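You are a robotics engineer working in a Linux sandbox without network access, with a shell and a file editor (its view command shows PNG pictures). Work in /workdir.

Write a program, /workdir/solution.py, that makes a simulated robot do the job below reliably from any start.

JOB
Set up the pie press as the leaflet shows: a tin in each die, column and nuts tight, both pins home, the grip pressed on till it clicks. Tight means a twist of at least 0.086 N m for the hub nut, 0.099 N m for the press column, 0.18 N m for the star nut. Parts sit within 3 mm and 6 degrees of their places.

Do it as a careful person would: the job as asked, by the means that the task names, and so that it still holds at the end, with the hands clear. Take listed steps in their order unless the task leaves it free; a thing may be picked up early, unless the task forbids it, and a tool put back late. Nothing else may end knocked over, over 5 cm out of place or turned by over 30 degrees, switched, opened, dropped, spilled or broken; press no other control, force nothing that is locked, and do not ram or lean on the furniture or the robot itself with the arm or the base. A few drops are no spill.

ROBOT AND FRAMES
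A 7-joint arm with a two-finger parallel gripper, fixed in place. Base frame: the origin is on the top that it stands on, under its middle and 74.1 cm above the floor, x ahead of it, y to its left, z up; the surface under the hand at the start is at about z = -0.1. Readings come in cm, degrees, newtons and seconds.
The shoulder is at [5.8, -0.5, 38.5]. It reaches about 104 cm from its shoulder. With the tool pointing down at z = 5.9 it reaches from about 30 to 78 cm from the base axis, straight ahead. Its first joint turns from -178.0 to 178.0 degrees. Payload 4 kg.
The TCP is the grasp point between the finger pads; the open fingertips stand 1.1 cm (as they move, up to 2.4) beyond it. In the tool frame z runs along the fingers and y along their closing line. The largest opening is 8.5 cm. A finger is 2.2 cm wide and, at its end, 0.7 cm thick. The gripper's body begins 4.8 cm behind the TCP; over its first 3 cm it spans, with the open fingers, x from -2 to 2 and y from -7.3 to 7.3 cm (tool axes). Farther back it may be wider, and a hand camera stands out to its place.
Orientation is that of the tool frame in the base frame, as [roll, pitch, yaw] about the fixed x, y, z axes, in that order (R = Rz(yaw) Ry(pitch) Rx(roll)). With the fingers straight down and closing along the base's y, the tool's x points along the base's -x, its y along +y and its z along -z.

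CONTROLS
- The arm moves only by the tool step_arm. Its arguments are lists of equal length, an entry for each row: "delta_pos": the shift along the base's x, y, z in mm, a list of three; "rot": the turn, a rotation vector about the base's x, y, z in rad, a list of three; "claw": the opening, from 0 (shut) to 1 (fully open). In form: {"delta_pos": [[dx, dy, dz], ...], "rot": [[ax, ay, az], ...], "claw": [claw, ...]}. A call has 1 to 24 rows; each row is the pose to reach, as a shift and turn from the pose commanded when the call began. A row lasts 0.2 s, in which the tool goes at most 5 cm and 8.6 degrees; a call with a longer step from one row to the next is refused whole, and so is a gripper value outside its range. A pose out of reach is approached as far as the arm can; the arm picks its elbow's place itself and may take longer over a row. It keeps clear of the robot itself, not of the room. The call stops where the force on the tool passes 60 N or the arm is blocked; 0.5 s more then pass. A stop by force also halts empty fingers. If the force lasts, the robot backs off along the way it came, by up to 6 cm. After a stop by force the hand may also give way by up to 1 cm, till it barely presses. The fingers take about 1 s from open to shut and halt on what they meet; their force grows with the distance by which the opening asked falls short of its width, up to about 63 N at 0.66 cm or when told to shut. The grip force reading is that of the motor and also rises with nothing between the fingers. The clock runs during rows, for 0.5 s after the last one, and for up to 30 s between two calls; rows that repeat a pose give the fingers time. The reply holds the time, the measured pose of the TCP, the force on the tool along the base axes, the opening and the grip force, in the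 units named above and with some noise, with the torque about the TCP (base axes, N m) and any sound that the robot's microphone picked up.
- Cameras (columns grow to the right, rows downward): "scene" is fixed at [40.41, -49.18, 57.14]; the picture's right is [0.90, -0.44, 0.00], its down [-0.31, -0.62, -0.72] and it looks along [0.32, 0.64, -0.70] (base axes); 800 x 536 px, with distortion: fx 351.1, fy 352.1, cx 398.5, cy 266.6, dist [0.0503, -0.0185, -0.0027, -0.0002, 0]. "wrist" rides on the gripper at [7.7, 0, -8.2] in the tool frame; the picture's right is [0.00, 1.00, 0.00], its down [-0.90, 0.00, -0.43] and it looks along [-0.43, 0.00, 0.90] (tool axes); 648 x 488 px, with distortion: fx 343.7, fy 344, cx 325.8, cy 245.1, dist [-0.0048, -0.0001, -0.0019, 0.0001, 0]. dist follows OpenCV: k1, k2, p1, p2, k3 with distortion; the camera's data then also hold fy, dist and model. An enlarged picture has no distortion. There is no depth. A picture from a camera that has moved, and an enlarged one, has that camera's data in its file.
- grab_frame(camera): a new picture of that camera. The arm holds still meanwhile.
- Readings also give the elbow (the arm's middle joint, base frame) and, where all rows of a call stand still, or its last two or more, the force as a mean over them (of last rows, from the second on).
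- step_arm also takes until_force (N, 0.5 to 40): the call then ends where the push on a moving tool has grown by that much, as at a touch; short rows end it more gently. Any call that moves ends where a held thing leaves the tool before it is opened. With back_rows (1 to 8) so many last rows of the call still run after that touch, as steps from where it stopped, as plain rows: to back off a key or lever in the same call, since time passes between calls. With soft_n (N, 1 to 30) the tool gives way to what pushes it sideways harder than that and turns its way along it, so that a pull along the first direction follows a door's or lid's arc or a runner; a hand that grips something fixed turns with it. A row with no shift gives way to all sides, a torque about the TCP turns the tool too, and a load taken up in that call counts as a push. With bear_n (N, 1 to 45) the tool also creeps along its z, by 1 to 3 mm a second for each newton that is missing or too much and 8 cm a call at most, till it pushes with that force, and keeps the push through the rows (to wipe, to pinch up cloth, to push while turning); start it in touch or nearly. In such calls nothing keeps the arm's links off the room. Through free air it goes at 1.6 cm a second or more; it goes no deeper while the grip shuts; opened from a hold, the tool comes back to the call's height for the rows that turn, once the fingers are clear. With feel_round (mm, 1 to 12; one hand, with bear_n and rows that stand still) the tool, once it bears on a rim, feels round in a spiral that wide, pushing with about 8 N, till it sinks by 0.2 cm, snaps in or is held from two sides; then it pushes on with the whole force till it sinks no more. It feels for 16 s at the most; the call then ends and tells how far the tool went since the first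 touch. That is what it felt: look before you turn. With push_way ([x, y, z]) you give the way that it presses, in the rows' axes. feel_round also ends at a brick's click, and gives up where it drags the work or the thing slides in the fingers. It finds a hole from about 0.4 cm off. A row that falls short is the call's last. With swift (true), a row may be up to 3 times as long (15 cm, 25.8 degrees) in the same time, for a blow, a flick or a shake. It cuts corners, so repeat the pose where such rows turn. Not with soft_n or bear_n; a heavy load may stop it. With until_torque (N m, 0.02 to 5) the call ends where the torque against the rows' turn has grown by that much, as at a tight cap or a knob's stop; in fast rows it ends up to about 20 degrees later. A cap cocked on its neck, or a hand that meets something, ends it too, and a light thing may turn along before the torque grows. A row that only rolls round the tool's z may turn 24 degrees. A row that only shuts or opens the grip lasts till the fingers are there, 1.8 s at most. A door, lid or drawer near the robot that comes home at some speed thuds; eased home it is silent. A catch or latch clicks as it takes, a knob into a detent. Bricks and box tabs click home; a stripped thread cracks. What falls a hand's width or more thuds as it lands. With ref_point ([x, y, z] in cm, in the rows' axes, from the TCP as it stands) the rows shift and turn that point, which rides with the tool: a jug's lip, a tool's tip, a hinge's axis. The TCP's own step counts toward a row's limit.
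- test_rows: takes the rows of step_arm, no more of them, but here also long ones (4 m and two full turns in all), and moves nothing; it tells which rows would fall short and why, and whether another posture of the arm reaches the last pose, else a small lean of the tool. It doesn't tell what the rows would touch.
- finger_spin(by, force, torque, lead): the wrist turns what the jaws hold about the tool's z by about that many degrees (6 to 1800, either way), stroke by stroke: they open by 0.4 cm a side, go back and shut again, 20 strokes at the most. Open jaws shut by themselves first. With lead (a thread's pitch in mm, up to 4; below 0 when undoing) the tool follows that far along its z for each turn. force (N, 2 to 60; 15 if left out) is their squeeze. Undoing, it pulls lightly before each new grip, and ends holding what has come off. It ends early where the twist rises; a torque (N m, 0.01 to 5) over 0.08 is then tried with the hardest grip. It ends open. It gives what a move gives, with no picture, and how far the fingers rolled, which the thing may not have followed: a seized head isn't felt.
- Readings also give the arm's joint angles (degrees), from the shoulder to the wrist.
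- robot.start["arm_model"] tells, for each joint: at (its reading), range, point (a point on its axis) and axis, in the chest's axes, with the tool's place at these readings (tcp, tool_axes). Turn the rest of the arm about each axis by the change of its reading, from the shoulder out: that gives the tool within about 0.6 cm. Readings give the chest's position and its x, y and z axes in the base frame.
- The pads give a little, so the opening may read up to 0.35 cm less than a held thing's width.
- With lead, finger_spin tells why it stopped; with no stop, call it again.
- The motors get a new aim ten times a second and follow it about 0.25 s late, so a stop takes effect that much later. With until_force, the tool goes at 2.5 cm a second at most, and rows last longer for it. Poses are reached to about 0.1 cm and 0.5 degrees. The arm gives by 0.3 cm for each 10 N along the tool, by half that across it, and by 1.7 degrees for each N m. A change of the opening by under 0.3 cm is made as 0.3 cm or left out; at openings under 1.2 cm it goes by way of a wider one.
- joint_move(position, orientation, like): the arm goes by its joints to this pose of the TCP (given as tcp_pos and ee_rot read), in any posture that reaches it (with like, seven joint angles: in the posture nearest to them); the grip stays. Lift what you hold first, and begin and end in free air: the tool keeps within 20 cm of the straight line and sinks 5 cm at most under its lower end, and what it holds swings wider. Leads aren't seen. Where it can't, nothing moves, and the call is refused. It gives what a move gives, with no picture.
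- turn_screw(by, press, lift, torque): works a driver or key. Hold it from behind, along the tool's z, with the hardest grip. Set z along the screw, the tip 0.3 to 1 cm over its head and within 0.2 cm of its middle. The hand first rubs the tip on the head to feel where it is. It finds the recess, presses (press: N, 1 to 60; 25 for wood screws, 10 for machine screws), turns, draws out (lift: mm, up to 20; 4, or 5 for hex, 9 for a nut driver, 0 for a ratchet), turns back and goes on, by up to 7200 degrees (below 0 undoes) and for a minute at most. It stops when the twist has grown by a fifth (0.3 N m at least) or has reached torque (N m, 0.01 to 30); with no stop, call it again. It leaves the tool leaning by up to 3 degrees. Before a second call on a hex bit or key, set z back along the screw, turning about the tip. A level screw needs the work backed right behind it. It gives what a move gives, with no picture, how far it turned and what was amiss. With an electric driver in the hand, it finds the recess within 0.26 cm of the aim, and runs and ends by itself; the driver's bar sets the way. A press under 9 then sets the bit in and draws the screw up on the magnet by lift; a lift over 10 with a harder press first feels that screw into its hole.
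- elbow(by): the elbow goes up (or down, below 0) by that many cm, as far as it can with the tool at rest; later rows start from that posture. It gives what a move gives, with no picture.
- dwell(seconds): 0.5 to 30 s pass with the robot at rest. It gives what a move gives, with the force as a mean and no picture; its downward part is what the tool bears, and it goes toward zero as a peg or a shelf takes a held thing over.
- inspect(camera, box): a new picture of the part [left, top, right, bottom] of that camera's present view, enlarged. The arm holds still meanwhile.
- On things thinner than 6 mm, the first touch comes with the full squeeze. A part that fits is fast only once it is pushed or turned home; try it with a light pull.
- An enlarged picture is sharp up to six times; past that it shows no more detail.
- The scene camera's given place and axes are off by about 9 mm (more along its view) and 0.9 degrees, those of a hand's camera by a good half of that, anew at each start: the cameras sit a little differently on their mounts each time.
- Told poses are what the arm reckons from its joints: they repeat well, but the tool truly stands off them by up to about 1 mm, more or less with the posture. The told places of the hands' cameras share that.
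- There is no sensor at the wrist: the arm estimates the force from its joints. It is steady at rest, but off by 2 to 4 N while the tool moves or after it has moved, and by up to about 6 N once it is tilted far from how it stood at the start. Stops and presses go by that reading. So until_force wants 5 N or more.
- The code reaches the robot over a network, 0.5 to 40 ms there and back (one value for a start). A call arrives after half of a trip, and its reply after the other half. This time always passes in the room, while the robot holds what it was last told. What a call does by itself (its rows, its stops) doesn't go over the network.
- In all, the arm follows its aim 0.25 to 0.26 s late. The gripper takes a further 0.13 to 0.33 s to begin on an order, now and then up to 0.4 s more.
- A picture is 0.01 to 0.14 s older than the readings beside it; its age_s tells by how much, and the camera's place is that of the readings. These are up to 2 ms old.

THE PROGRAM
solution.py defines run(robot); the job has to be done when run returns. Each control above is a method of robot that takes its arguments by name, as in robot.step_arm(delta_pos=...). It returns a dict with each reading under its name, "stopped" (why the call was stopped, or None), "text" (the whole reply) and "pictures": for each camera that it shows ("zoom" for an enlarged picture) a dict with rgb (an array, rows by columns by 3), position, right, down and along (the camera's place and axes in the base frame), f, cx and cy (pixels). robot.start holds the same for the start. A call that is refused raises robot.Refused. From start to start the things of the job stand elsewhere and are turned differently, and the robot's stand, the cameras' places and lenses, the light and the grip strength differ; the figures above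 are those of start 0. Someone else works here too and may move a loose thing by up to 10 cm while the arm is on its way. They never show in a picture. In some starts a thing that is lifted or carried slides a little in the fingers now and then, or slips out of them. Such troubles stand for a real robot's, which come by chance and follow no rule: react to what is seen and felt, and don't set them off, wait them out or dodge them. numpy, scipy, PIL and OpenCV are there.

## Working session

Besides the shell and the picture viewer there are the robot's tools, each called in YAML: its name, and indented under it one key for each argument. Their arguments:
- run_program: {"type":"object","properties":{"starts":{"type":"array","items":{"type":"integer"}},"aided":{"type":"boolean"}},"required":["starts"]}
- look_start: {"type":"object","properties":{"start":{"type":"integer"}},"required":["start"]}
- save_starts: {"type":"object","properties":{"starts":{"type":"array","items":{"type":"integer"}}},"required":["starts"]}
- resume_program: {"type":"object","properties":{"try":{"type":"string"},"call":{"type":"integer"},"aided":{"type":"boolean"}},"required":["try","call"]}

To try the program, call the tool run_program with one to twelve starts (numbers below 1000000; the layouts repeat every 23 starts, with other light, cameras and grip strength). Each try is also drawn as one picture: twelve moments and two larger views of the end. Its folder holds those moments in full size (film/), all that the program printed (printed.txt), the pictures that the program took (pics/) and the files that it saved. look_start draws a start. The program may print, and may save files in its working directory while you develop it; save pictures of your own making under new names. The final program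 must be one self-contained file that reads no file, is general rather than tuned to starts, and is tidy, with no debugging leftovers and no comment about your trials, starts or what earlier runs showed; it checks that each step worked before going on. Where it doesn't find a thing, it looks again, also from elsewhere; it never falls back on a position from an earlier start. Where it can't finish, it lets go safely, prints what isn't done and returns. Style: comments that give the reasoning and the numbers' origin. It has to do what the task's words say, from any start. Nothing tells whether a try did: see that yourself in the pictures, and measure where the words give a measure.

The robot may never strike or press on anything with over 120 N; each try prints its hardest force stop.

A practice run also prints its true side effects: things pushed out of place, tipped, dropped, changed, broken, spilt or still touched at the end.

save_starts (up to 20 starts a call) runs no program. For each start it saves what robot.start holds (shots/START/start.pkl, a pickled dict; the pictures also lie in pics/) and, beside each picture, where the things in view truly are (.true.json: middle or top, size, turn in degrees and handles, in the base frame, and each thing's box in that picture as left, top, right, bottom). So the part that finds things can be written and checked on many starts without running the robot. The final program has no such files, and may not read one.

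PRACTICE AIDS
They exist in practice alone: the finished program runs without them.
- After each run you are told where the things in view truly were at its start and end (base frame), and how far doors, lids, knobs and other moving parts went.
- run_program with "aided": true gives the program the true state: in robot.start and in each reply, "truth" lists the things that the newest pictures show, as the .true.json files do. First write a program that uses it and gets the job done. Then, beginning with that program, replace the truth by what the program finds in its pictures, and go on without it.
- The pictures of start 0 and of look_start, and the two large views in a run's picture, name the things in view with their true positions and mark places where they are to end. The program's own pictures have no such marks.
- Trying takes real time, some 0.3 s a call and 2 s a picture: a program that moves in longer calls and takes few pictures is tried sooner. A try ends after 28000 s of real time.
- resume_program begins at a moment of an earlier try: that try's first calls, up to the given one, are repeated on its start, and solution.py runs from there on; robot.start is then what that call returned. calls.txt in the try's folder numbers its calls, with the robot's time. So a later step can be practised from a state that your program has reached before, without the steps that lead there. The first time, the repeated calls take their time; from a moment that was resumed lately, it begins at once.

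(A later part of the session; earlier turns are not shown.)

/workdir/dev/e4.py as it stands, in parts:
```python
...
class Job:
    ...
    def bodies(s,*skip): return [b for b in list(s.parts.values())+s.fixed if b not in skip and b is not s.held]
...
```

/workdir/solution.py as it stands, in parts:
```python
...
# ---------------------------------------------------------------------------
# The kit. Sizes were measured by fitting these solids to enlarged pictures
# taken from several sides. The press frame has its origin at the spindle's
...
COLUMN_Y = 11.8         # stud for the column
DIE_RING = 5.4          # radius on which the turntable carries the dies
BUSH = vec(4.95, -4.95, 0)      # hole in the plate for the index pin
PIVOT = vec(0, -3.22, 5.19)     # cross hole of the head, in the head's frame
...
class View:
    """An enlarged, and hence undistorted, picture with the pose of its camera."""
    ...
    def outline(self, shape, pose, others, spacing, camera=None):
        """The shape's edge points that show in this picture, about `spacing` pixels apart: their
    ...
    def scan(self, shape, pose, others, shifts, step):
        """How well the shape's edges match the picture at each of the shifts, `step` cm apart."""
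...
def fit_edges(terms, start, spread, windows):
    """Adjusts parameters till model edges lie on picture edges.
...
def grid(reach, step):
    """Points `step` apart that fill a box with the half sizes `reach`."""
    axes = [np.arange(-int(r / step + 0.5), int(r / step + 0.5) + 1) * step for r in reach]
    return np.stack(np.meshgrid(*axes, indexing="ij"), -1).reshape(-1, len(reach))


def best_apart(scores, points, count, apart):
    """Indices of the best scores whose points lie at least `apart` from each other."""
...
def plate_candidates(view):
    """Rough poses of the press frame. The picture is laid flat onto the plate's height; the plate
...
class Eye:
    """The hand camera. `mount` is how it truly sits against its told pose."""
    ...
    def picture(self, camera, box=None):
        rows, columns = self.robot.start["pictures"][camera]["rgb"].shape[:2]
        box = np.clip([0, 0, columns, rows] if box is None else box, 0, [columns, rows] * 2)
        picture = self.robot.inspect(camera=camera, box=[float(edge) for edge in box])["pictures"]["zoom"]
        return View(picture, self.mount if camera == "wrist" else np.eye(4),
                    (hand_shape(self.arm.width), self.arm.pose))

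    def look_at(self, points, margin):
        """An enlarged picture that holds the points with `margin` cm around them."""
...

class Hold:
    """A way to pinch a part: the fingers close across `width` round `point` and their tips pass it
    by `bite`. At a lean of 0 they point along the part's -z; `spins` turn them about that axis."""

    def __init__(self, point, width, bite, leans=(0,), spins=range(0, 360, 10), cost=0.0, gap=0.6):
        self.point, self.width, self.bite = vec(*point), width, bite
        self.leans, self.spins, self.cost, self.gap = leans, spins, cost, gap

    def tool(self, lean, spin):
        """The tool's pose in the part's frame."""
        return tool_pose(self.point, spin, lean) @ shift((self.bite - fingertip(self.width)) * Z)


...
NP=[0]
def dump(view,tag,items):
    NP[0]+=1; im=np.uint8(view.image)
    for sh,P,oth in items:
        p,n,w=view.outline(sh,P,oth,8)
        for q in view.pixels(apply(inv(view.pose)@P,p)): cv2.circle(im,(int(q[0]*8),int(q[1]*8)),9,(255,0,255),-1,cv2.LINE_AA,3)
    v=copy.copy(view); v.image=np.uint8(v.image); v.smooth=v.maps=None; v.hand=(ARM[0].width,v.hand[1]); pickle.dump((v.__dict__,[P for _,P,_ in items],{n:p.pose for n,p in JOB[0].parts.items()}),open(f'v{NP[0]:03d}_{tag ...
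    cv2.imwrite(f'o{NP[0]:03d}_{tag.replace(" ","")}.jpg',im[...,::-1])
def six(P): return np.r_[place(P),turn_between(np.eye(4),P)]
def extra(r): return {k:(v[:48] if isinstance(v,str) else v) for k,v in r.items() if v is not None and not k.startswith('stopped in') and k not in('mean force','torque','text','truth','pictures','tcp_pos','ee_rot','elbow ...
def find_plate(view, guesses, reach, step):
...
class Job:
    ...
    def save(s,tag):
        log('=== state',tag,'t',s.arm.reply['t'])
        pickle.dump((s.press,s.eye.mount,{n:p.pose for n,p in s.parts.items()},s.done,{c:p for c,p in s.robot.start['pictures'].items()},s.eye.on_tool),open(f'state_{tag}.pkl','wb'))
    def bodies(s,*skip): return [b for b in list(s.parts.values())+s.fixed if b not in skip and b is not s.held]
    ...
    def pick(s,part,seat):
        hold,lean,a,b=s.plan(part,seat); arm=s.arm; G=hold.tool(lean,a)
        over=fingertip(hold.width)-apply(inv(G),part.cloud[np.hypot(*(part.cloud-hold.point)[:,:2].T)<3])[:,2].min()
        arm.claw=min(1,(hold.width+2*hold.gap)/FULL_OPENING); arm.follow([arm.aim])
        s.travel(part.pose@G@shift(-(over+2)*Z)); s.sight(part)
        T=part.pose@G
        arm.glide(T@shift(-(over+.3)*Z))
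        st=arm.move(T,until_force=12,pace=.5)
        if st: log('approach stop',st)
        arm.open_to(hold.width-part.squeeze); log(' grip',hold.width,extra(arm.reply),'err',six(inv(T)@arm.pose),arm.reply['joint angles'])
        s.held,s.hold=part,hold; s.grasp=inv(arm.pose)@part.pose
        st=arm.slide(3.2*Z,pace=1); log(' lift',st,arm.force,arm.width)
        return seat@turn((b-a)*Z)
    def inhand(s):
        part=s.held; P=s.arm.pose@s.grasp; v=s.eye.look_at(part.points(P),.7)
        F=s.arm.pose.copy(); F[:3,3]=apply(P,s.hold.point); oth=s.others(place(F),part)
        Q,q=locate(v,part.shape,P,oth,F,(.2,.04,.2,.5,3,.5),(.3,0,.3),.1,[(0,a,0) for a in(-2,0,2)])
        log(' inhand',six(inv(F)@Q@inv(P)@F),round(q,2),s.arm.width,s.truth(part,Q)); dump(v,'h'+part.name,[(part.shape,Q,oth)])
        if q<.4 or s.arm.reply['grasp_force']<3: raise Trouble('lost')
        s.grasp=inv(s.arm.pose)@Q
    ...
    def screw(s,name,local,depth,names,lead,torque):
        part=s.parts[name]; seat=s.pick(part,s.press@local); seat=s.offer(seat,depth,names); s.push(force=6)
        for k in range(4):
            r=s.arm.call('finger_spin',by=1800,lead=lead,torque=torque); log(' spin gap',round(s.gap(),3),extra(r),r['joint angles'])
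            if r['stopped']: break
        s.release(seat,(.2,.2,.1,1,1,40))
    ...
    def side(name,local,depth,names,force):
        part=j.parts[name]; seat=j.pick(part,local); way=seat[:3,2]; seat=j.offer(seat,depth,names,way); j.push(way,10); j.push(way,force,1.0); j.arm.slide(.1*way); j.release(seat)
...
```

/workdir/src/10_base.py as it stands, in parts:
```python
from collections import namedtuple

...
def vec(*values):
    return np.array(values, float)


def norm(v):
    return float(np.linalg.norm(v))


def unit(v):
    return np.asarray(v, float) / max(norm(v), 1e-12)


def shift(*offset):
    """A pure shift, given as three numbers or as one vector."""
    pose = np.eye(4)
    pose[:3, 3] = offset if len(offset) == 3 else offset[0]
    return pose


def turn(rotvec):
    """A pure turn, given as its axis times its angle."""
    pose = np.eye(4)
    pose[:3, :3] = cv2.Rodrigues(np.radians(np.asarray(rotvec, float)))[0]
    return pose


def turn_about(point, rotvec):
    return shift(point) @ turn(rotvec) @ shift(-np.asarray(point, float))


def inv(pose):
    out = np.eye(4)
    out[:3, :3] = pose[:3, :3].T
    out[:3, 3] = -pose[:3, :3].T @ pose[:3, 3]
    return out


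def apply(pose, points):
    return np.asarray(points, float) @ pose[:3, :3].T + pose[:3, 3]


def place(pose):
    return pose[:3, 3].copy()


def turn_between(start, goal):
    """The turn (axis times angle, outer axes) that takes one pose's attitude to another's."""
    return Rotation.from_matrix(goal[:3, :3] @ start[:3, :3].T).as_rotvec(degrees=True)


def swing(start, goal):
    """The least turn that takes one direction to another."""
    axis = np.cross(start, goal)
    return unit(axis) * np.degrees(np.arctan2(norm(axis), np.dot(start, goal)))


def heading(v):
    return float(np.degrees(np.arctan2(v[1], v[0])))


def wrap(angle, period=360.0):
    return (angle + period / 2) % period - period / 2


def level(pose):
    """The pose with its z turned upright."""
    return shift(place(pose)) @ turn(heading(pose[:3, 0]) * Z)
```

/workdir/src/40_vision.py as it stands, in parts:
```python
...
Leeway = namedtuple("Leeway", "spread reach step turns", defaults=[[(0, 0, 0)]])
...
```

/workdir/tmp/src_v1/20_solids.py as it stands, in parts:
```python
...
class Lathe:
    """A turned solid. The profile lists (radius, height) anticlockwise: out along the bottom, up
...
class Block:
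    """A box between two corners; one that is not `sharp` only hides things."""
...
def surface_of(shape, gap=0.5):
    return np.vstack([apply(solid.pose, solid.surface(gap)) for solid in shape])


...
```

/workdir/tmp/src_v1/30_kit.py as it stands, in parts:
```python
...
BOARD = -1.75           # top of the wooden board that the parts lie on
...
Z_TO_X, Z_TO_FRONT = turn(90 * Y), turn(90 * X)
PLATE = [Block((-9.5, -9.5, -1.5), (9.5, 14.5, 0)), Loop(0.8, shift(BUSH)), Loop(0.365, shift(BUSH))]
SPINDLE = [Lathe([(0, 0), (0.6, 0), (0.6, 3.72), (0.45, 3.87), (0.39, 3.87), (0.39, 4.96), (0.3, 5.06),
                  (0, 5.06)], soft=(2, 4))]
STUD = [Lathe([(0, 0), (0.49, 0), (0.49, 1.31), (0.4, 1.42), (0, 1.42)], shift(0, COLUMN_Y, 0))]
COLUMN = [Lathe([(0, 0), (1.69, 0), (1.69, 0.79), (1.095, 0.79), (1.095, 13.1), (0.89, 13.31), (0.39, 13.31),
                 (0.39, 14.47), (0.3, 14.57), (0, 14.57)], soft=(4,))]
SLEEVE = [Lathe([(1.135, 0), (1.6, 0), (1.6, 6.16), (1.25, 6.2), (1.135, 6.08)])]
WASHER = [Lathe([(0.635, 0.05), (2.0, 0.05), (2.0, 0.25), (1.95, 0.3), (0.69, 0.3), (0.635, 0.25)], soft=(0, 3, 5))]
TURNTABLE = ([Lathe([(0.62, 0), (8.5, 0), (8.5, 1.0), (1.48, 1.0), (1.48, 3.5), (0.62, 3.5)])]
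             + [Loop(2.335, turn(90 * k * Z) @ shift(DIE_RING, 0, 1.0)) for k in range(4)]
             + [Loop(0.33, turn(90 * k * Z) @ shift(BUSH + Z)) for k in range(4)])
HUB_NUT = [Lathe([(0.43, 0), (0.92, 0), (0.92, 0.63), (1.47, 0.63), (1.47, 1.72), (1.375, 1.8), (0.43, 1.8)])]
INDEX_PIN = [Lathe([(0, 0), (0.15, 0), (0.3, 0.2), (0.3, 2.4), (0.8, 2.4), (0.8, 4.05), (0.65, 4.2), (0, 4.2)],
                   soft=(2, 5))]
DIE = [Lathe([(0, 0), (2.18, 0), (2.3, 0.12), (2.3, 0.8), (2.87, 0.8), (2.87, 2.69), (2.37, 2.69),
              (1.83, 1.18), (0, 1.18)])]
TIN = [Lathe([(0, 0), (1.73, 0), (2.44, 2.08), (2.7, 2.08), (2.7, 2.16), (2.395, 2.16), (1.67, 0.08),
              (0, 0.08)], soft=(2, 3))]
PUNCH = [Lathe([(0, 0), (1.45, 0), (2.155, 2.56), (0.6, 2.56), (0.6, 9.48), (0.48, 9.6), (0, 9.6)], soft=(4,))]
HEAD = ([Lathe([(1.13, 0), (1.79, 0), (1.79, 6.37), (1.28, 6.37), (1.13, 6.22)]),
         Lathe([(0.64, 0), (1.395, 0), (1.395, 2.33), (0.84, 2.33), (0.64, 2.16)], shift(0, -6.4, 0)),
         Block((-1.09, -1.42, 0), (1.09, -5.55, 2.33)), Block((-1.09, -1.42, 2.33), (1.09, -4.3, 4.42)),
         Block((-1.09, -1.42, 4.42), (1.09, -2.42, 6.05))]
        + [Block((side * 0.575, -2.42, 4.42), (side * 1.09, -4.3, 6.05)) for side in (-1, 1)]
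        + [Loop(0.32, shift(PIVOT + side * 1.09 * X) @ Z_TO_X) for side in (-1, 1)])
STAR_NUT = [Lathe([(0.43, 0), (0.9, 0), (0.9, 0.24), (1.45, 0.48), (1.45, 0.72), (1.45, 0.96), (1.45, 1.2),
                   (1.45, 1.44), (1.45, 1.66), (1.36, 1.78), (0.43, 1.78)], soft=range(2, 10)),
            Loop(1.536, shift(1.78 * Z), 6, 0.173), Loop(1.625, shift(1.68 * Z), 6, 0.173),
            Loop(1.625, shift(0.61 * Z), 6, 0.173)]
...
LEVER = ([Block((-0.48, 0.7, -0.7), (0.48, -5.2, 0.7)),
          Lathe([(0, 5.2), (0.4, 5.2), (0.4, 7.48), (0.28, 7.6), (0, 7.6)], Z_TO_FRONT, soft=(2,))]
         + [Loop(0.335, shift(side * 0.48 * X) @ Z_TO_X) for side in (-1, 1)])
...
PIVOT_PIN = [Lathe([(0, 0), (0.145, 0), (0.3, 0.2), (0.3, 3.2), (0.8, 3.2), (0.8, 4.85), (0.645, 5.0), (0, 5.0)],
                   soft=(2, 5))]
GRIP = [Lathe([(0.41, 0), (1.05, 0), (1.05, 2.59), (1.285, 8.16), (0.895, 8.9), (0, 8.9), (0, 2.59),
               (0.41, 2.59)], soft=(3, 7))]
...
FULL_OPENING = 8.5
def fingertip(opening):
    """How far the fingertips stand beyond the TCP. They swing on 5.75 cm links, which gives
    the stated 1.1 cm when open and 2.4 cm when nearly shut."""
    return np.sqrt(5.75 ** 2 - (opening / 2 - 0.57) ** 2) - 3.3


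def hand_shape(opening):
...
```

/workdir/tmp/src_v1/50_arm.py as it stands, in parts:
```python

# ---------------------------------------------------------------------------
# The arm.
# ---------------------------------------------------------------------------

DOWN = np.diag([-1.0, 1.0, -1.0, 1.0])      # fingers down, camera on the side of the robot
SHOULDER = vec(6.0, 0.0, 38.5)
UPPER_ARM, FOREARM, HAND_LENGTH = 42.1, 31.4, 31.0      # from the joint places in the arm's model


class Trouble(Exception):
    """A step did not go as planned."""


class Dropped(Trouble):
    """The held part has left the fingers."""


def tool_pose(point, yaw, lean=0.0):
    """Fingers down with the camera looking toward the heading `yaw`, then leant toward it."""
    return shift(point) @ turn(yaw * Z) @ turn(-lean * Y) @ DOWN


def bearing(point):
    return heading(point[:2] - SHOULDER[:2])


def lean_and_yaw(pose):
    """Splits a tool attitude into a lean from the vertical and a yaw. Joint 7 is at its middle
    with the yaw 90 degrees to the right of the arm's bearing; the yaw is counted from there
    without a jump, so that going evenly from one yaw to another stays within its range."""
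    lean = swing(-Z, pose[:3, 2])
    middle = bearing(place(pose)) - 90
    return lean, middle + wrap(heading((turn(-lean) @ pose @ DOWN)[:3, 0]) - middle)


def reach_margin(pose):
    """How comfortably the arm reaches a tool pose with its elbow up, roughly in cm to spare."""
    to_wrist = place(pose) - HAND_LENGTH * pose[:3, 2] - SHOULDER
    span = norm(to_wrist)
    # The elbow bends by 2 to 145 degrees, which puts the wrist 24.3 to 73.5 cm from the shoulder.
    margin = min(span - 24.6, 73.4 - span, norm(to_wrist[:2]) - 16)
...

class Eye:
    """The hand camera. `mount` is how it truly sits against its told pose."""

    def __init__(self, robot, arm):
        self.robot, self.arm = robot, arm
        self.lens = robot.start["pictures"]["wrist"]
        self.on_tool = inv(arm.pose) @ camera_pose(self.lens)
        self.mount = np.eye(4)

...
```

View /workdir/tmp/v.png

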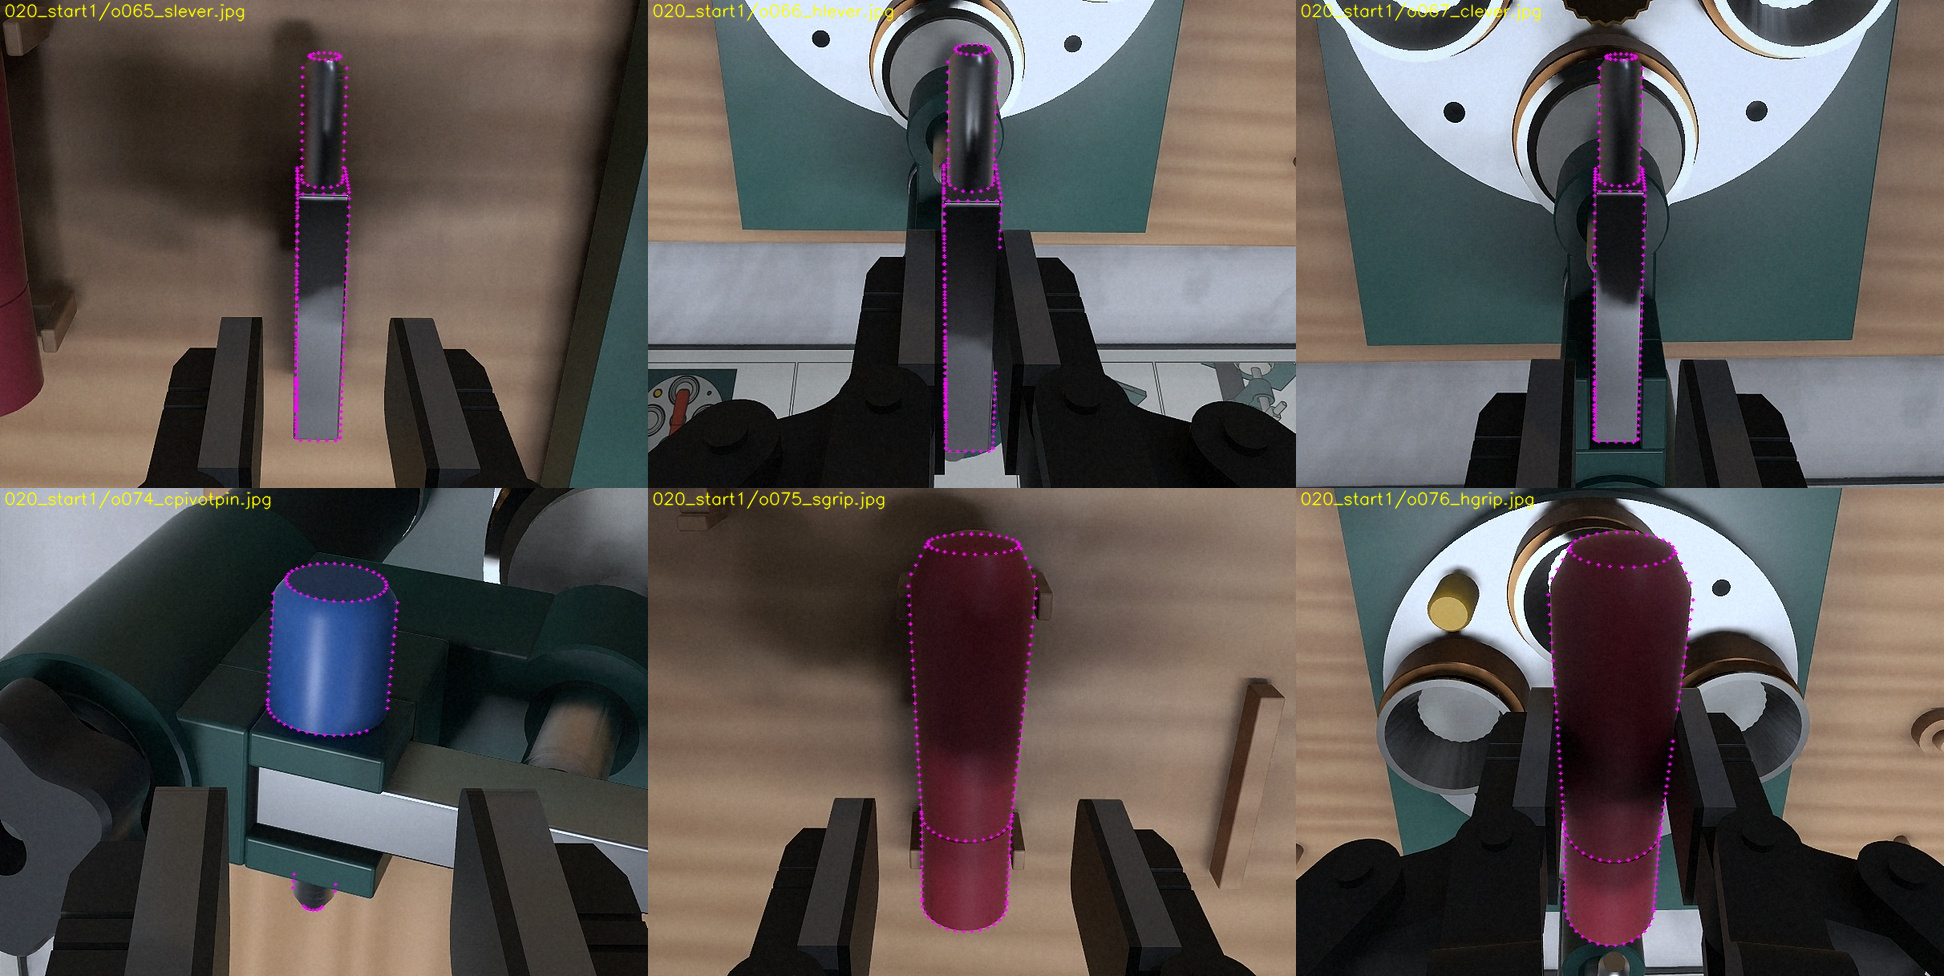

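```bash
cd /workdir && python3 - <<'E'
s=open('src/50_arm.py').read()
eye=s[s.index('class Eye:'):]
new='''

# ---------------------------------------------------------------------------
# The arm and its camera.
# ---------------------------------------------------------------------------

DOWN = np.diag([-1.0, 1.0, -1.0, 1.0])      # fingers down, camera on the side of the robot
SHOULDER = vec(6.0, 0.0, 38.5)
UPPER_ARM, FOREARM, HAND_LENGTH = 42.1, 31.4, 31.0      # from the joint places in the arm's model


class Trouble(Exception):
    """A step did not go as planned."""


def tool_pose(point, yaw, lean=0.0):
    """Fingers down with the camera looking toward the heading `yaw`, then leant toward it."""
    return shift(point) @ turn(yaw * Z) @ turn(-lean * Y) @ DOWN


# A pose high over the work, and joint angles for it that leave each joint room both ways and
# put the elbow a little to the left, away from the leaflet's stand.
REST = tool_pose((55, 5, 37), -90)
REST_JOINTS = [27, 30, 36, 78, -18, 77, 99]


def bearing(point):
    return heading(point[:2] - SHOULDER[:2])


def lean_and_twist(pose):
    """Splits a tool attitude into a lean from the vertical and a twist about it. The twist is what
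    joint 7 reads with the elbow up, so going evenly between two twists stays within its range."""
    lean = swing(-Z, pose[:3, 2])
    return lean, wrap(heading((turn(-lean) @ pose)[:3, 0]) - bearing(place(pose)))


def between(start, goal, pace, turn_pace):
    """Evenly spaced poses from one pose (left out) to another."""
    (lean0, twist0), (lean1, twist1) = lean_and_twist(start), lean_and_twist(goal)
    yaw0, yaw1 = twist0 + bearing(place(start)) + 180, twist1 + bearing(place(goal)) + 180
    way = place(goal) - place(start)
    count = int(max(norm(way) / pace, (norm(lean1 - lean0) + abs(yaw1 - yaw0)) / turn_pace)) + 1
    return [shift(place(start) + s * way) @ turn(lean0 + s * (lean1 - lean0))
            @ turn((yaw0 + s * (yaw1 - yaw0)) * Z) @ DOWN for s in np.arange(1, count + 1) / count]


def shoulder_to_wrist(pose):
    return place(pose) - HAND_LENGTH * pose[:3, 2] - SHOULDER


def reach_margin(pose):
    """How comfortably the arm reaches a tool pose with its elbow up, roughly in cm to spare."""
    to_wrist = shoulder_to_wrist(pose)
    span = norm(to_wrist)
    # The elbow bends by 2 to 145 degrees, which puts the wrist 24.3 to 73.5 cm from the shoulder.
    margin = min(span - 24.6, 73.4 - span, norm(to_wrist[:2]) - 16)
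    if margin < 0:
        return margin
    dip = np.degrees(np.arccos((span ** 2 + FOREARM ** 2 - UPPER_ARM ** 2) / (2 * span * FOREARM)))
    forearm = turn(dip * unit(np.cross(Z, to_wrist)))[:3, :3] @ to_wrist
    bend, twist = norm(swing(forearm, pose[:3, 2])), abs(lean_and_twist(pose)[1])
    return min(margin, (110 - bend) / 4, (165 - twist) / 8)     # joints 6 and 7 end at 117 and 175


def shoulder_load(pose, mass):
    """The share of the shoulder's strength that it takes to lift `mass` kg at a far tool pose. The
    arm acts as 2 kg at the elbow, 2 at the wrist and 1 at the tool, and stalls at 333 kg cm."""
    return (2 * UPPER_ARM + 2 * norm(shoulder_to_wrist(pose)[:2])
            + (1 + mass) * norm((place(pose) - SHOULDER)[:2])) / 333


class Arm:
    """Moves the tool to absolute poses and keeps the latest readings. Rows count from the pose last
    commanded, which the robot does not tell; `aim` is this program's reckoning of it."""

    def __init__(self, robot):
        self.robot, self.sounds = robot, ""
        self.read(robot.start)
        self.aim, self.samples = self.pose, 1
        self.claw = min(1.0, self.width / FULL_OPENING)

    def read(self, reply):
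        self.reply = reply
        self.pose = shift(reply["tcp_pos"])
        self.pose[:3, :3] = Rotation.from_euler("xyz", reply["ee_rot"], degrees=True).as_matrix()
        self.width = reply["width"]
        self.sounds += str(reply.get("heard") or "")

    def call(self, control, **arguments):
        """Runs a control that leaves the tool at a pose of its own choosing."""
        self.read(getattr(self.robot, control)(**arguments))
        self.aim, self.samples = self.pose, 1
        return self.reply

    def follow(self, poses, **options):
        """Goes through the poses, a row each. Returns why it stopped, or None."""
        for first in range(0, len(poses), 24):
            rows = poses[first:first + 24]
            self.read(self.robot.step_arm(
                delta_pos=[(10 * (place(row) - place(self.aim))).tolist() for row in rows],
                rot=[np.radians(turn_between(self.aim, row)).tolist() for row in rows],
                claw=[self.claw] * len(rows), **options))
            self.aim = rows[-1]
            # After a stop, or short of a pose out of reach, the robot goes on from where it stands.
            if self.reply["stopped"] or "out of reach" in self.reply["text"]:
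                self.aim, self.samples = self.pose, 0
                return self.reply["stopped"] or "out of reach"
        return None

    def move(self, *goals, pace=4.0, **options):
        """Goes through the goals in straight lines, `pace` cm a row."""
        poses, start = [], self.aim
        for goal in goals:
            poses += between(start, goal, pace, min(7.0, 2 * pace))
            start = goal
        return self.follow(poses, **options)

    def slide(self, offset, **options):
        return self.move(shift(offset) @ self.aim, **options)

    def glide(self, *goals, pace=4.0):
        """A move that comes to rest in free air, which takes three more rows. There the tool lands
        within 1 mm of the commanded pose, so the mean of such landings corrects the reckoning."""
        stopped = self.move(*goals, *[goals[-1]] * 3, pace=pace)
        miss, twist = place(self.pose) - place(self.aim), turn_between(self.aim, self.pose)
        self.samples = min(self.samples + 1, 6) if norm(miss) < 0.16 and norm(twist) < 0.7 else 1
        self.aim = shift(miss / self.samples) @ turn_about(place(self.aim), twist / self.samples) @ self.aim
        return stopped

    def open_to(self, opening):
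        self.claw = float(np.clip(opening / FULL_OPENING, 0, 1))
        self.follow([self.aim])

    def unwind(self):
        """Goes straight up, then by the joints to the rest pose, wherever the wrist was wound to."""
        self.slide(max(0, REST[2, 3] - self.aim[2, 3]) * Z)
        angles = Rotation.from_matrix(REST[:3, :3]).as_euler("xyz", degrees=True)
        self.call("joint_move", position=place(REST).tolist(), orientation=angles.tolist(), like=REST_JOINTS)


'''
open('src/50_arm.py','w').write(new+eye)
E
cat > src/60_plan.py <<'E'


# ---------------------------------------------------------------------------
# Parts, ways to hold them, and room for the hand.
# ---------------------------------------------------------------------------

class Hold:
    """A way to pinch a part: the fingers close across `width` round `point` and their tips pass it
    by `bite`. At a lean of 0 they point along the part's -z; `spins` turn them about that axis."""

    def __init__(self, point, width, bite, leans, spins=range(0, 360, 10)):
        self.point, self.width, self.bite = vec(*point), width, bite
        self.leans = sorted({sign * lean for lean in leans for sign in (-1, 1)}, key=abs)
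        self.spins = np.array(spins)

    def tool(self, lean, spin):
        """The tool's pose in the part's frame."""
        return tool_pose(self.point, spin, lean) @ shift((self.bite - fingertip(self.width)) * Z)


class Body:
    """Something with a shape and a pose in the base frame."""

    def __init__(self, name, shape, pose):
        self.name, self.shape, self.pose = name, shape, pose
        self.cloud = surface_of(shape)
        self.box = Block(self.cloud.min(0), self.cloud.max(0))
        self.radius = norm(self.box.high - self.box.low) / 2

    def points(self, pose=None):
        return apply(self.pose if pose is None else pose, self.cloud)

    def middle(self, pose=None):
        return apply(self.pose if pose is None else pose, (self.box.low + self.box.high) / 2)


class Part(Body):
    """A loose part. It can rest on a flat top at the `tilts` about its y, and looks the same after
    a turn of `repeat` about its z (0: any turn). The fingers are asked to close `squeeze` under its
    width: 1 cm gives their full force, 0.4 cm the least that holds a thin part."""

    def __init__(self, name, shape, pose, holds, tilts, repeat=0, squeeze=1.0, mass=0.1):
        super().__init__(name, shape, pose)
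        self.holds, self.tilts, self.repeat, self.squeeze, self.mass = holds, tilts, repeat, squeeze, mass


def lay_out(press):
    """The parts where the board presents them, and the fixed things. A part's place on the board
    only says where to look first: each is found in a picture before it is touched."""
    def at(x, y, z=0.0):
        return press @ shift(x, y, BOARD + z)

    leans, flats = range(0, 75, 5), (90, 270)
    parts = [
        Part("column", COLUMN, at(16, 11.5), [Hold((0, 0, 11.6), 2.19, 1.7, [0]),
                                              Hold((0, 0, 8.5), 2.19, 0.6, [45, 60, 75])], (0, 92.8), mass=0.4),
        Part("sleeve", SLEEVE, at(23.5, 11.5), [Hold((0, 0, 5.6), 3.15, 0.5, [0]),
                                                Hold((0, 0, 4.4), 3.15, 0.8, [45, 60])], (0, 90)),
        Part("washer", WASHER, at(-17, 4, 0.8), [Hold((0, 0, 0.15), 4.0, 0.55, [0]),
                                                 Hold((0, 0, 0.15), 4.0, 0.1, [0])], (0,), squeeze=0.4),
        Part("turntable", TURNTABLE, at(-32.5, 5.5, 0.8), [Hold((0, 0, 2.7), 2.96, 0.85, leans)], (0,),
             repeat=90, mass=0.6),
        Part("hub nut", HUB_NUT, at(-17, 11.5), [Hold((0, 0, 1.2), 2.95, 0.75, leans)], (0, 90, 180)),
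        Part("index pin", INDEX_PIN, at(13.5, -12.5, 0.2), [Hold((0, 0, 3.4), 1.6, 0.6, [0]),
                                                            Hold((0, 0, 3.5), 1.6, 0.2, [50, 60])], (90,)),
        Part("punch", PUNCH, at(39, 4), [Hold((0, 0, 8.0), 1.2, 1.5, [0, 10, 20]),
                                         Hold((0, 0, 6.0), 1.2, 0.5, [45, 60])], (0, 102.7)),
        Part("head", HEAD, at(31, 11), [Hold((0, -3.1, 4.4), 2.18, 1.4, [0, 10, 20, 30], flats)], (0,), repeat=360),
        Part("lever", LEVER, at(15.5, 4.5, 1.5), [Hold((0, -2.6, 0), 0.99, 0.5, [0], flats)], (0,), repeat=360),
        Part("star nut", STAR_NUT, at(39, 11.5), [Hold((0, 0, 1.2), 3.3, 0.75, leans, range(0, 360, 60))], (0, 180),
             repeat=60),
        Part("pivot pin", PIVOT_PIN, at(26.8, -5.5, 1.6) @ Z_TO_X, [Hold((0, 0, 4.9), 1.6, 0.7, [90])], (90,)),
        Part("grip", GRIP, at(22.57, 4.2, 1.76) @ Z_TO_FRONT, [Hold((0, 0, 4.4), 2.3, 1.05, [90])], (88.4,))]
    for k, spot in enumerate([(-16, -4.5), (-21, -12.5), (-30, -12.5), (-39, -12.5)], 1):
        parts.append(Part(f"die {k}", DIE, at(*spot), [Hold((0, 0, 2.15), 5.75, 0.6, leans)], (0, 90, 180), mass=0.15))
    for k, spot in enumerate([(21, -13), (30, -13), (39, -13), (39, -4.5)], 1):
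        parts.append(Part(f"tin {k}", TIN, at(*spot), [Hold((0, 0, 2.1), 5.1, 0.42, [0])], (0, 180), squeeze=0.4))

    peg = Lathe([(0, 0), (1.3, 0), (1.3, 0.8), (0.55, 0.8), (0.45, 1.8), (0, 1.8)])
    rests = [("washer's peg", at(-17, 4), peg), ("turntable's peg", at(-32.5, 5.5), peg),
             ("index pin's holder", at(13.5, -12.5), Lathe([(0, 0), (0.9, 0), (0.9, 2.52), (0, 2.52)])),
             ("lever's rest", at(15.5, 1.9), Block((-0.45, -2.85, 0), (0.45, 2.85, 0.78))),
             ("grip's front rest", at(22.57, 3.0), Block((-1.5, -0.3, 0), (1.5, 0.3, 1.8))),
             ("grip's rear rest", at(22.57, -3.3), Block((-1.7, -0.3, 0), (1.7, 0.3, 1.8))),
             ("pivot pin's front rest", at(27.9, -5.5), Block((-0.3, -0.7, 0), (0.3, 0.7, 1.5))),
             ("pivot pin's rear rest", at(31.0, -5.5), Block((-0.55, -0.45, 0), (0.55, 0.45, 0.77)))]
    fixed = [Body("plate", PLATE, press), Body("spindle", SPINDLE, press), Body("stud", STUD, press)]
    fixed += [Body(name, [solid], pose) for name, pose, solid in rests]
    return {body.name: body for body in parts + fixed}


def box_distances(points, low, high):
    """The least distance from any of the points to each box; below zero inside it."""
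    outside = np.maximum(low[:, None] - points, points - high[:, None])
    return (np.linalg.norm(np.maximum(outside, 0), axis=2) + np.minimum(outside.max(2), 0)).min(1)


class Room:
    """Tells how much room the hand has among the bodies."""

    def __init__(self, press, bodies):
        self.press = press
        self.clouds = [np.float32(body.points()) for body in bodies]
        # The leaflet's stand leans away from the board's rear edge; this slope covers it.
        slope = [(x, 19 + 0.5 * z, z - 3) for x in range(-40, 26, 2) for z in range(0, 32, 2)]
        self.clouds.append(np.float32(apply(press, slope)))
        self.middles = np.array([(c.min(0) + c.max(0)) / 2 for c in self.clouds])
        self.radii = np.array([np.linalg.norm(c - m, axis=1).max() for c, m in zip(self.clouds, self.middles)])

    def gaps(self, pose, boxes, enough):
        """Gaps from each box at the pose to the board (first row) and to each body nearer than `enough`."""
        low, high = np.float32([b.low for b in boxes]), np.float32([b.high for b in boxes])
        lowest = pose[2, 3] + np.minimum(low * pose[2, :3], high * pose[2, :3]).sum(1)
        rows = [lowest - self.press[2, 3] - BOARD]
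        back = np.float32(inv(pose))
        for cloud, middle, radius in zip(self.clouds, apply(back, self.middles), self.radii):
            near = box_distances(middle[None], low, high) < radius + enough
            if near.any():
                row = np.full(len(boxes), float(enough))
                row[near] = box_distances(cloud @ back[:3, :3].T + back[:3, 3], low[near], high[near])
                rows.append(row)
        return np.array(rows)

    def cost(self, tool, openings, mass=0.0, limit=np.inf):
        """What speaks against working at this tool pose; infinite if it can't be or passes the limit.
        One point stands for 12 degrees of lean, and the other terms are weighed against that."""
        lean, twist = lean_and_twist(tool)
        cost = norm(lean) / 12 + abs(twist - 30) / 150 + 100 * max(0, shoulder_load(tool, mass) - 0.94)
        if cost > limit or norm(lean) > 76:
            return np.inf
        margin = min(reach_margin(tool), reach_margin(tool @ shift(-3 * Z)))
        if margin < 0:
            return np.inf
        cost += 3 * max(0, 1 - margin / 3) ** 2
        boxes = [box for opening in openings for box in hand_shape(opening)]
        # The fingers' boxes are exact and have to come close; the rest of the hand is known less well.
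        finger = np.array([box.low[2] > -4 for box in boxes])
        least, ample = np.where(finger, 0.03, 0.15), np.where(finger, 0.7, 2.0)
        for back in (0, 1.2, 3):
            gaps = self.gaps(tool @ shift(-back * Z), boxes, 2.0)
            tight = np.maximum(0, 1 - gaps / ample) ** 2
            cost += 2 * (tight[:, finger].max(1).sum() + tight[:, ~finger].max(1).sum())
            if (gaps < least).any() or cost > limit:
                return np.inf
        return cost

    def best_hold(self, part, goal, straight=False):
        """The hold that best suits both where the part is and its goal, with the tool along the
        part's axis if `straight`. Returns it, the tool's pose in the part's frame and the goal
        turned to suit, or None."""
        least, best = np.inf, None
        for hold in part.holds:
            change = hold.spins - hold.spins[:, None]
            turning = abs(wrap(change)) / 400 + np.where(change % (part.repeat or 1), np.inf, 0)
            for lean in [lean for lean in hold.leans if lean == 0 or not straight]:
                tools = [hold.tool(lean, spin) for spin in hold.spins]
                take = vec(*[self.cost(part.pose @ tool, (hold.width, hold.width + TAKING_GAP), part.mass, least)
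                             for tool in tools])
                if take.min() >= least:
                    continue
                leave = vec(*[self.cost(goal @ tool, (hold.width, hold.width + LEAVING_GAP), part.mass,
                                        least - take.min()) for tool in tools])
                total = take[:, None] + leave + turning
                i, j = np.unravel_index(total.argmin(), total.shape)
                if total[i, j] < least:
                    least, best = total[i, j], (hold, tools[i], goal @ turn(change[i, j] * Z))
            if best:        # later holds are weaker, and only for a part that lies awkwardly
                break
        return best

    def route(self, start, goal, load):
        """Corners of a way between two tool poses: up, across and down, as low as leaves 2 cm all
        round, since a part that slips out should not fall far. The load lists what moves along,
        as pairs of a pose in the tool frame and boxes."""
        ends = min(self.least_gap(pose, load, 2.0) for pose in (start, goal))
        if norm((place(goal) - place(start))[:2]) < 4 and self.passable([start, goal], load, min(1.0, ends - 0.1)):
            return [goal]
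        midway = bearing((place(start) + place(goal)) / 2)
        easy = tool_pose(apply(turn(midway * Z), 55 * X) + SHOULDER * X, midway - 150)
        for via in ([], [easy]):
            for height in np.arange(min(start[2, 3], goal[2, 3]), 42, 2.0):
                corners = [shift(max(0, height - pose[2, 3]) * Z) @ pose for pose in [start] + via + [goal]]
                if self.passable(corners, load, 2.0):
                    return corners + [goal]
        raise Trouble("there is no clear way for the hand")

    def least_gap(self, tool, load, enough):
        return min(self.gaps(tool @ offset, boxes, enough).min() for offset, boxes in load)

    def passable(self, corners, load, gap):
        poses = [corners[0]] + [p for a, b in zip(corners, corners[1:]) for p in between(a, b, 2.0, 10)]
        margin = min(0, reach_margin(corners[0])) - 0.2
        return (all(reach_margin(pose) > margin for pose in poses)
                and all(self.least_gap(pose, load, gap) >= gap for pose in poses))
E
python3 - <<'E'
s=open('/workdir/src/60_plan.py').read()
s=s.replace('''-----

class Hold:''','''-----

TAKING_GAP, LEAVING_GAP = 1.2, 0.6      # how much wider than a part the fingers open


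class Hold:''')
open('/workdir/src/60_plan.py','w').write(s)
E
python3 - <<'E'
import cv2,glob
im=cv2.imread('/workdir/runs/020_start1/z1.png'); print(im.shape)
E
```

```text
(400, 640, 3)
```

View /workdir/runs/020_start1/film.png

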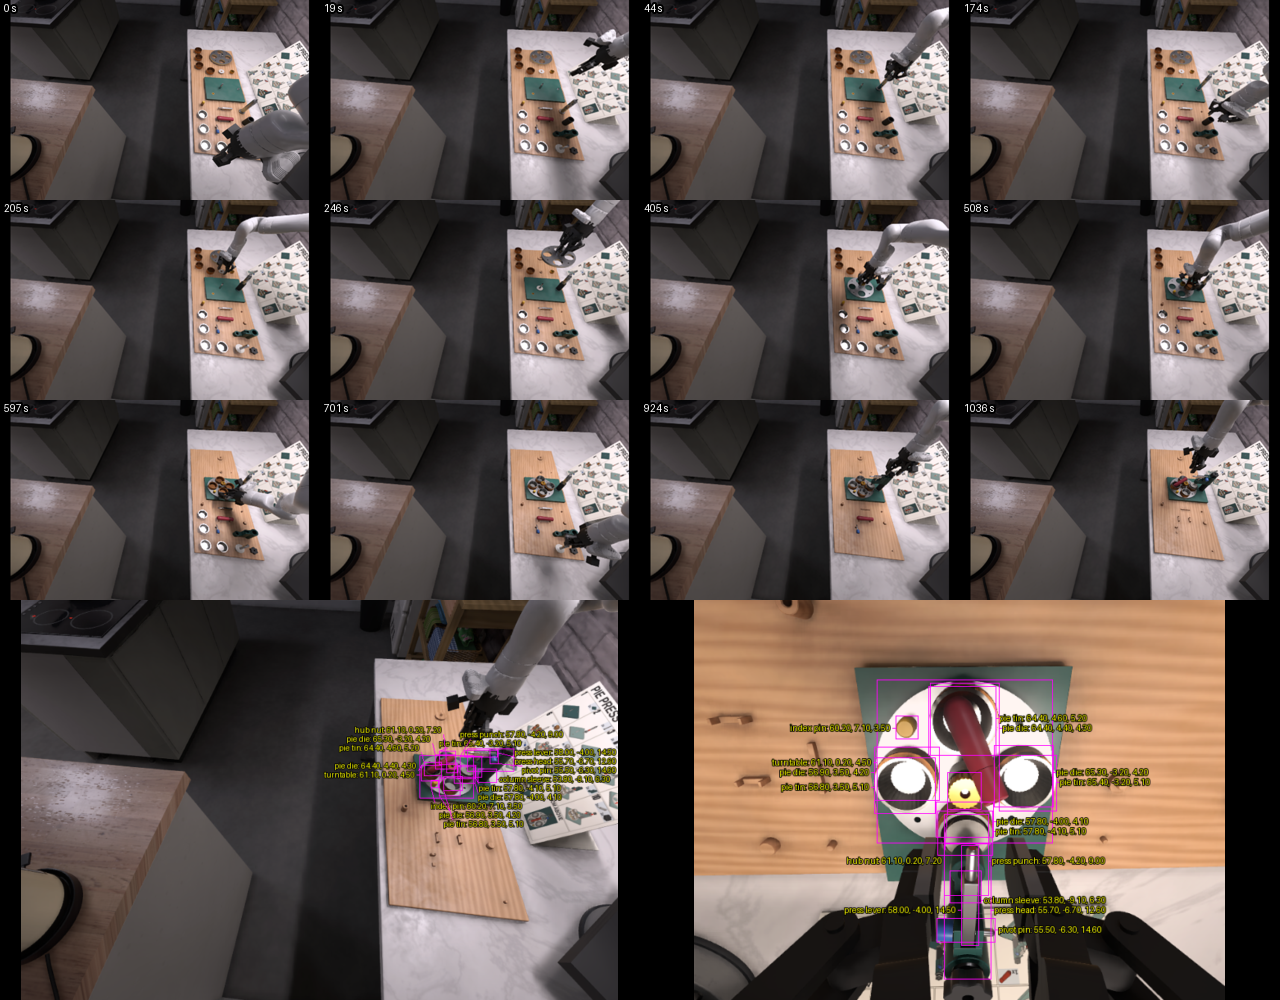

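```bash
cd /workdir && python3 - <<'E'
s=open('src/60_plan.py').read()
s=s.replace('''    peg = Lathe([(0, 0), (1.3, 0), (1.3, 0.8), (0.55, 0.8), (0.45, 1.8), (0, 1.8)])
    rests = [("washer's peg", at(-17, 4), peg), ("turntable's peg", at(-32.5, 5.5), peg),
             ("index pin's holder", at(13.5, -12.5), Lathe([(0, 0), (0.9, 0), (0.9, 2.52), (0, 2.52)])),
''','''    def peg(radius, height):
        return Lathe([(0, 0), (radius, 0), (radius, height), (0, height)])

    stand = Lathe([(0, 0), (1.3, 0), (1.3, 0.8), (0.55, 0.8), (0.45, 1.8), (0, 1.8)])
    rests = [("washer's stand", at(-17, 4), stand), ("turntable's stand", at(-32.5, 5.5), stand),
             ("column's peg", at(16, 11.5), peg(0.42, 0.8)), ("sleeve's peg", at(23.5, 11.5), peg(1.0, 0.8)),
             ("hub nut's peg", at(-17, 11.5), peg(0.32, 0.8)), ("star nut's peg", at(39, 11.5), peg(0.32, 0.8)),
             ("index pin's holder", at(13.5, -12.5), peg(0.9, 2.52)),
''')
s=s.replace('''    def __init__(self, press, bodies):
        self.press = press
''','''    def __init__(self, board, bodies):
        self.board_top = board[2, 3] + BOARD
''').replace("apply(press, slope)","apply(board, slope)").replace("lowest - self.press[2, 3] - BOARD","lowest - self.board_top")
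open('src/60_plan.py','w').write(s)
E
cat > src/70_bench.py <<'E'


# ---------------------------------------------------------------------------
# Keeping track of the work.
# ---------------------------------------------------------------------------

BASE = PLATE + SPINDLE + STUD
PLATE_CORNERS = [(x, y, 0) for x in (-9.5, 9.5) for y in (-9.5, 14.5)]

SEEN = 0.45         # a model laid over clutter matches about a third of its edges, over its part most
CLEARLY = 0.06      # a freer fit always matches a little better; it has to gain this much to be believed

ROUGHLY = Leeway((2, 2, 1, 0.6, 0.6, 4), (1.6, 1.6, 1.0), 0.4, [a * Z for a in (-2, 0, 2)])
STANDING = Leeway((0.5, 0.5, 0, 0, 0, 2), (0.45, 0.45, 0), 0.15)
SEATED = Leeway((0.08, 0.08, 0.02, 0.1, 0.1, 1.5), (0.1, 0.1, 0), 0.1)
ASKEW = Leeway((0.5, 0.5, 0.3, 5, 5, 8), (0.6, 0.6, 0.6), 0.2, grid((8, 8, 0), 8))
# These two are in tool axes: the pads centre a part, and it can only slide and swivel between them.
GRIPPED = Leeway((0.05, 0.03, 0.02, 0.1, 0.3, 0.1), (0.1, 0, 0), 0.1)
SLIPPED = Leeway((0.6, 0.04, 0.6, 0.5, 10, 0.5), (1.2, 0, 1.5), 0.15, grid((0, 24, 0), 4))


class Bench:
    """Knows where the press and the parts are, looks for them and moves the hand among them."""

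    def __init__(self, robot):
        self.arm = Arm(robot)
        self.eye = Eye(robot, self.arm)
        self.board, self.bodies = None, {}      # the board's frame is the press frame as first found
        self.fixed_to_press = ["plate", "spindle", "stud"]
        self.held = self.grasp = None           # the part in the fingers, and its pose in the tool frame

    @property
    def press(self):
        return self.bodies["plate"].pose

    def room(self, without=None):
        return Room(self.board, [body for body in self.bodies.values() if body not in (without, self.held)])

    def screens(self, body, point):
        """Shapes and poses of what may hide a body at a point from the hand camera."""
        near = [(other.shape, other.pose) for other in self.bodies.values()
                if other not in (body, self.held) and norm(other.middle() - point) < 12 + other.radius]
        if self.held not in (None, body):
            near.append((self.held.shape, self.arm.pose @ self.grasp))
        return near

    def travel(self, goal):
        """Takes the hand, with what it holds, to a pose by a clear way."""
        for _ in range(3):
            load = [(np.eye(4), hand_shape(self.arm.width))]
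            if self.held:
                load.append((self.grasp, [self.held.box]))
            stopped = self.arm.glide(*self.room().route(self.arm.aim, goal, load), pace=3.0 if self.held else 4.5)
            self.check_grip()
            if norm(place(self.arm.pose) - place(goal)) < 0.2 and norm(turn_between(self.arm.pose, goal)) < 1:
                return
            if stopped and "force" in stopped:
                break
        raise Trouble(f"the hand did not arrive ({stopped})")

    def check_grip(self):
        """Fingers that have lost their part reach the opening asked, and then stop squeezing."""
        if self.held and self.arm.width < self.arm.claw * FULL_OPENING + 0.1:
            self.held.pose = self.arm.pose @ self.grasp
            lost, self.held = self.held, None
            raise Trouble(f"the {lost.name} is not in the fingers")

    def find_plate(self):
        """The press frame to about 1 cm, from the first of several pictures that shows the plate."""
        for camera, pose in (("wrist", REST), ("wrist", tool_pose((48, 0, 37), -25)),
                             ("wrist", tool_pose((63, 0, 37), 180)), ("scene", tool_pose((35, 25, 37), -90))):
            self.arm.glide(pose)
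            view = self.eye.picture(camera)
            found = [locate(view, BASE, guess, [], guess, ROUGHLY) for guess in plate_candidates(view)]
            press, quality = max(found, key=lambda result: result[1], default=(None, 0))
            if quality > SEEN:
                return level(press)
        raise Trouble("the base plate is not to be seen")

    def survey(self):
        """Measures the press frame together with the hand camera's true mount. The fits leave under
        1 mm of play, far less than the told mount is off. Pictures from all round tell the two
        apart, since an error of the mount turns with the hand and the plate does not."""
        self.arm.unwind()
        press = self.find_plate()
        middle = apply(press, np.mean(PLATE_CORNERS, 0))
        views, corners = [], []
        for yaw, lean in ((-45, 18), (-80, -15), (-160, 0), (-200, -25), (-270, 15), (-300, -5)):
            self.arm.glide(self.eye.viewpoint(middle, 36, bearing(middle) + yaw, lean))
            view = self.eye.look_at(apply(press, PLATE_CORNERS), 2)
            found, quality = locate(view, BASE, press, [], press, ROUGHLY)
            if quality > 0.6:
                views.append(view)
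                corners.append(view.pixels(apply(inv(view.pose) @ found, PLATE_CORNERS)))
        if len(views) < 4:
            raise Trouble("the base plate does not show clearly enough")

        # The unknowns: the mount (6), the press frame (4) and the arm's own error at each picture (3).
        def poses(k):
            return lambda x: (shift(x[10 + 3 * k:13 + 3 * k]) @ views[k].told @ shift(x[:3]) @ turn(x[3:6]),
                              shift(x[6:9]) @ press @ turn(x[9] * Z))

        def misfit(x):
            pairs = [poses(k)(x) for k in range(len(views))]
            pixels = [view.pixels(apply(inv(camera) @ plate, PLATE_CORNERS))
                      for view, (camera, plate) in zip(views, pairs)]
            return np.r_[x / spread, np.subtract(pixels, corners).ravel()]

        spread = np.r_[[0.6] * 6, [3.0] * 4, [0.035] * 3 * len(views)]
        x = fit_edges([(view, BASE, [], poses(k)) for k, view in enumerate(views)],
                      least_squares(misfit, 0 * spread).x, spread, (0.15, 0.08, 0.04, 0.04))
        self.eye.mount = shift(x[:3]) @ turn(x[3:6])
        self.board = poses(0)(x)[1]
        self.bodies = lay_out(self.board)

    def viewpoints(self, target, distance):
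        """Two tool poses that look at a point from different sides."""
        room = self.room()
        poses = [self.eye.viewpoint(target, distance, bearing(target) + yaw, lean)
                 for yaw in range(-300, -20, 30) for lean in range(-60, 31, 15)]
        costs = vec(*[room.cost(pose, [FULL_OPENING]) for pose in poses])
        cameras = np.array([place(pose @ self.eye.on_tool) for pose in poses])
        return [poses[k] for k in best_apart(1 / (1 + costs), cameras, 2, 0.5 * distance)]

    def find_press_again(self):
        """The plate stands loose on the board, so a sideways push may have shifted the whole press."""
        plate = self.bodies["plate"]
        for viewpoint in self.viewpoints(plate.middle(), 38):
            self.travel(viewpoint)
            view = self.eye.look_at(plate.points(), 3)
            found, quality = locate(view, PLATE, plate.pose, self.screens(plate, plate.middle()), plate.pose,
                                    Leeway((2, 2, 0, 0, 0, 4), (3, 3, 0), 0.3, grid((0, 0, 8), 2)))
            if quality > SEEN:
                change = found @ inv(plate.pose)
                # One picture is good to 1 mm; for less than that the survey's result is the better one.
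                if abs(plate.points(found) - plate.points()).max() > 0.12:
                    for name in self.fixed_to_press:
                        self.bodies[name].pose = change @ self.bodies[name].pose
                return
        raise Trouble("the base plate is not where it was")

    def measure(self, part, pose, frame, likely, possible):
        """Fits a part near a pose in a new picture. One picture shows depth poorly, so the fit with
        the likely leeway stands unless the wider one is clearly better. None if the part isn't there."""
        view = self.eye.look_at(part.points(pose), 1.0)
        others = self.screens(part, part.middle(pose))
        (near, quality), (wide, wide_quality) = (locate(view, part.shape, pose, others, frame, leeway)
                                                 for leeway in (likely, possible))
        if wide_quality > quality + CLEARLY:
            near, quality = wide, wide_quality - CLEARLY
        return near if quality > SEEN else None

    def sight(self, part, likely=STANDING):
        """Looks closely at a part where it was last known, and tells whether it is there."""
        found = self.measure(part, part.pose, shift(part.middle()), likely, ASKEW)
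        if found is not None:
            part.pose = found
        return found is not None

    def support(self, points):
        """The height of what a part would rest on at each of the points."""
        x, y, _ = apply(inv(self.press), points).T
        height = np.where((abs(x) < 9.5) & (abs(y - 2.5) < 12), 0.0, BOARD)
        if "turntable" in self.fixed_to_press:
            height[np.hypot(x, y) < 8.5] = 1.3
        return self.press[2, 3] + height

    def guesses(self, view, part, reach):
        """Poses at which a picture may show the part resting, within `reach` of where it last was."""
        step, tile = 0.3, 8.0       # a part's outline looks much the same within a tile
        offsets, poses, scores = grid((tile / 2, tile / 2, 0), step), [], []
        twins = [body.middle() for body in self.bodies.values() if body.shape is part.shape and body is not part]
        for tilt in part.tilts:
            period = part.repeat if tilt % 180 == 0 else 360
            for yaw in np.arange(0, period or 1, np.degrees(2 * step / part.radius)):
                attitude = turn(yaw * Z) @ turn(tilt * Y)
                attitude = shift(*-part.middle(attitude)[:2], -part.points(attitude)[:, 2].min()) @ attitude
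                for centre in part.middle() + grid((reach - tile / 2, reach - tile / 2, 0), tile):
                    spots = centre + offsets
                    spots[:, 2] = self.support(spots)
                    middle = spots[len(spots) // 2]
                    score = view.scan(part.shape, shift(middle) @ attitude, [], spots - middle, step)
                    for twin in twins:
                        score[np.linalg.norm((spots - twin)[:, :2], axis=1) < part.radius] = 0
                    poses.append(shift(spots[score.argmax()]) @ attitude)
                    scores.append(score.max())
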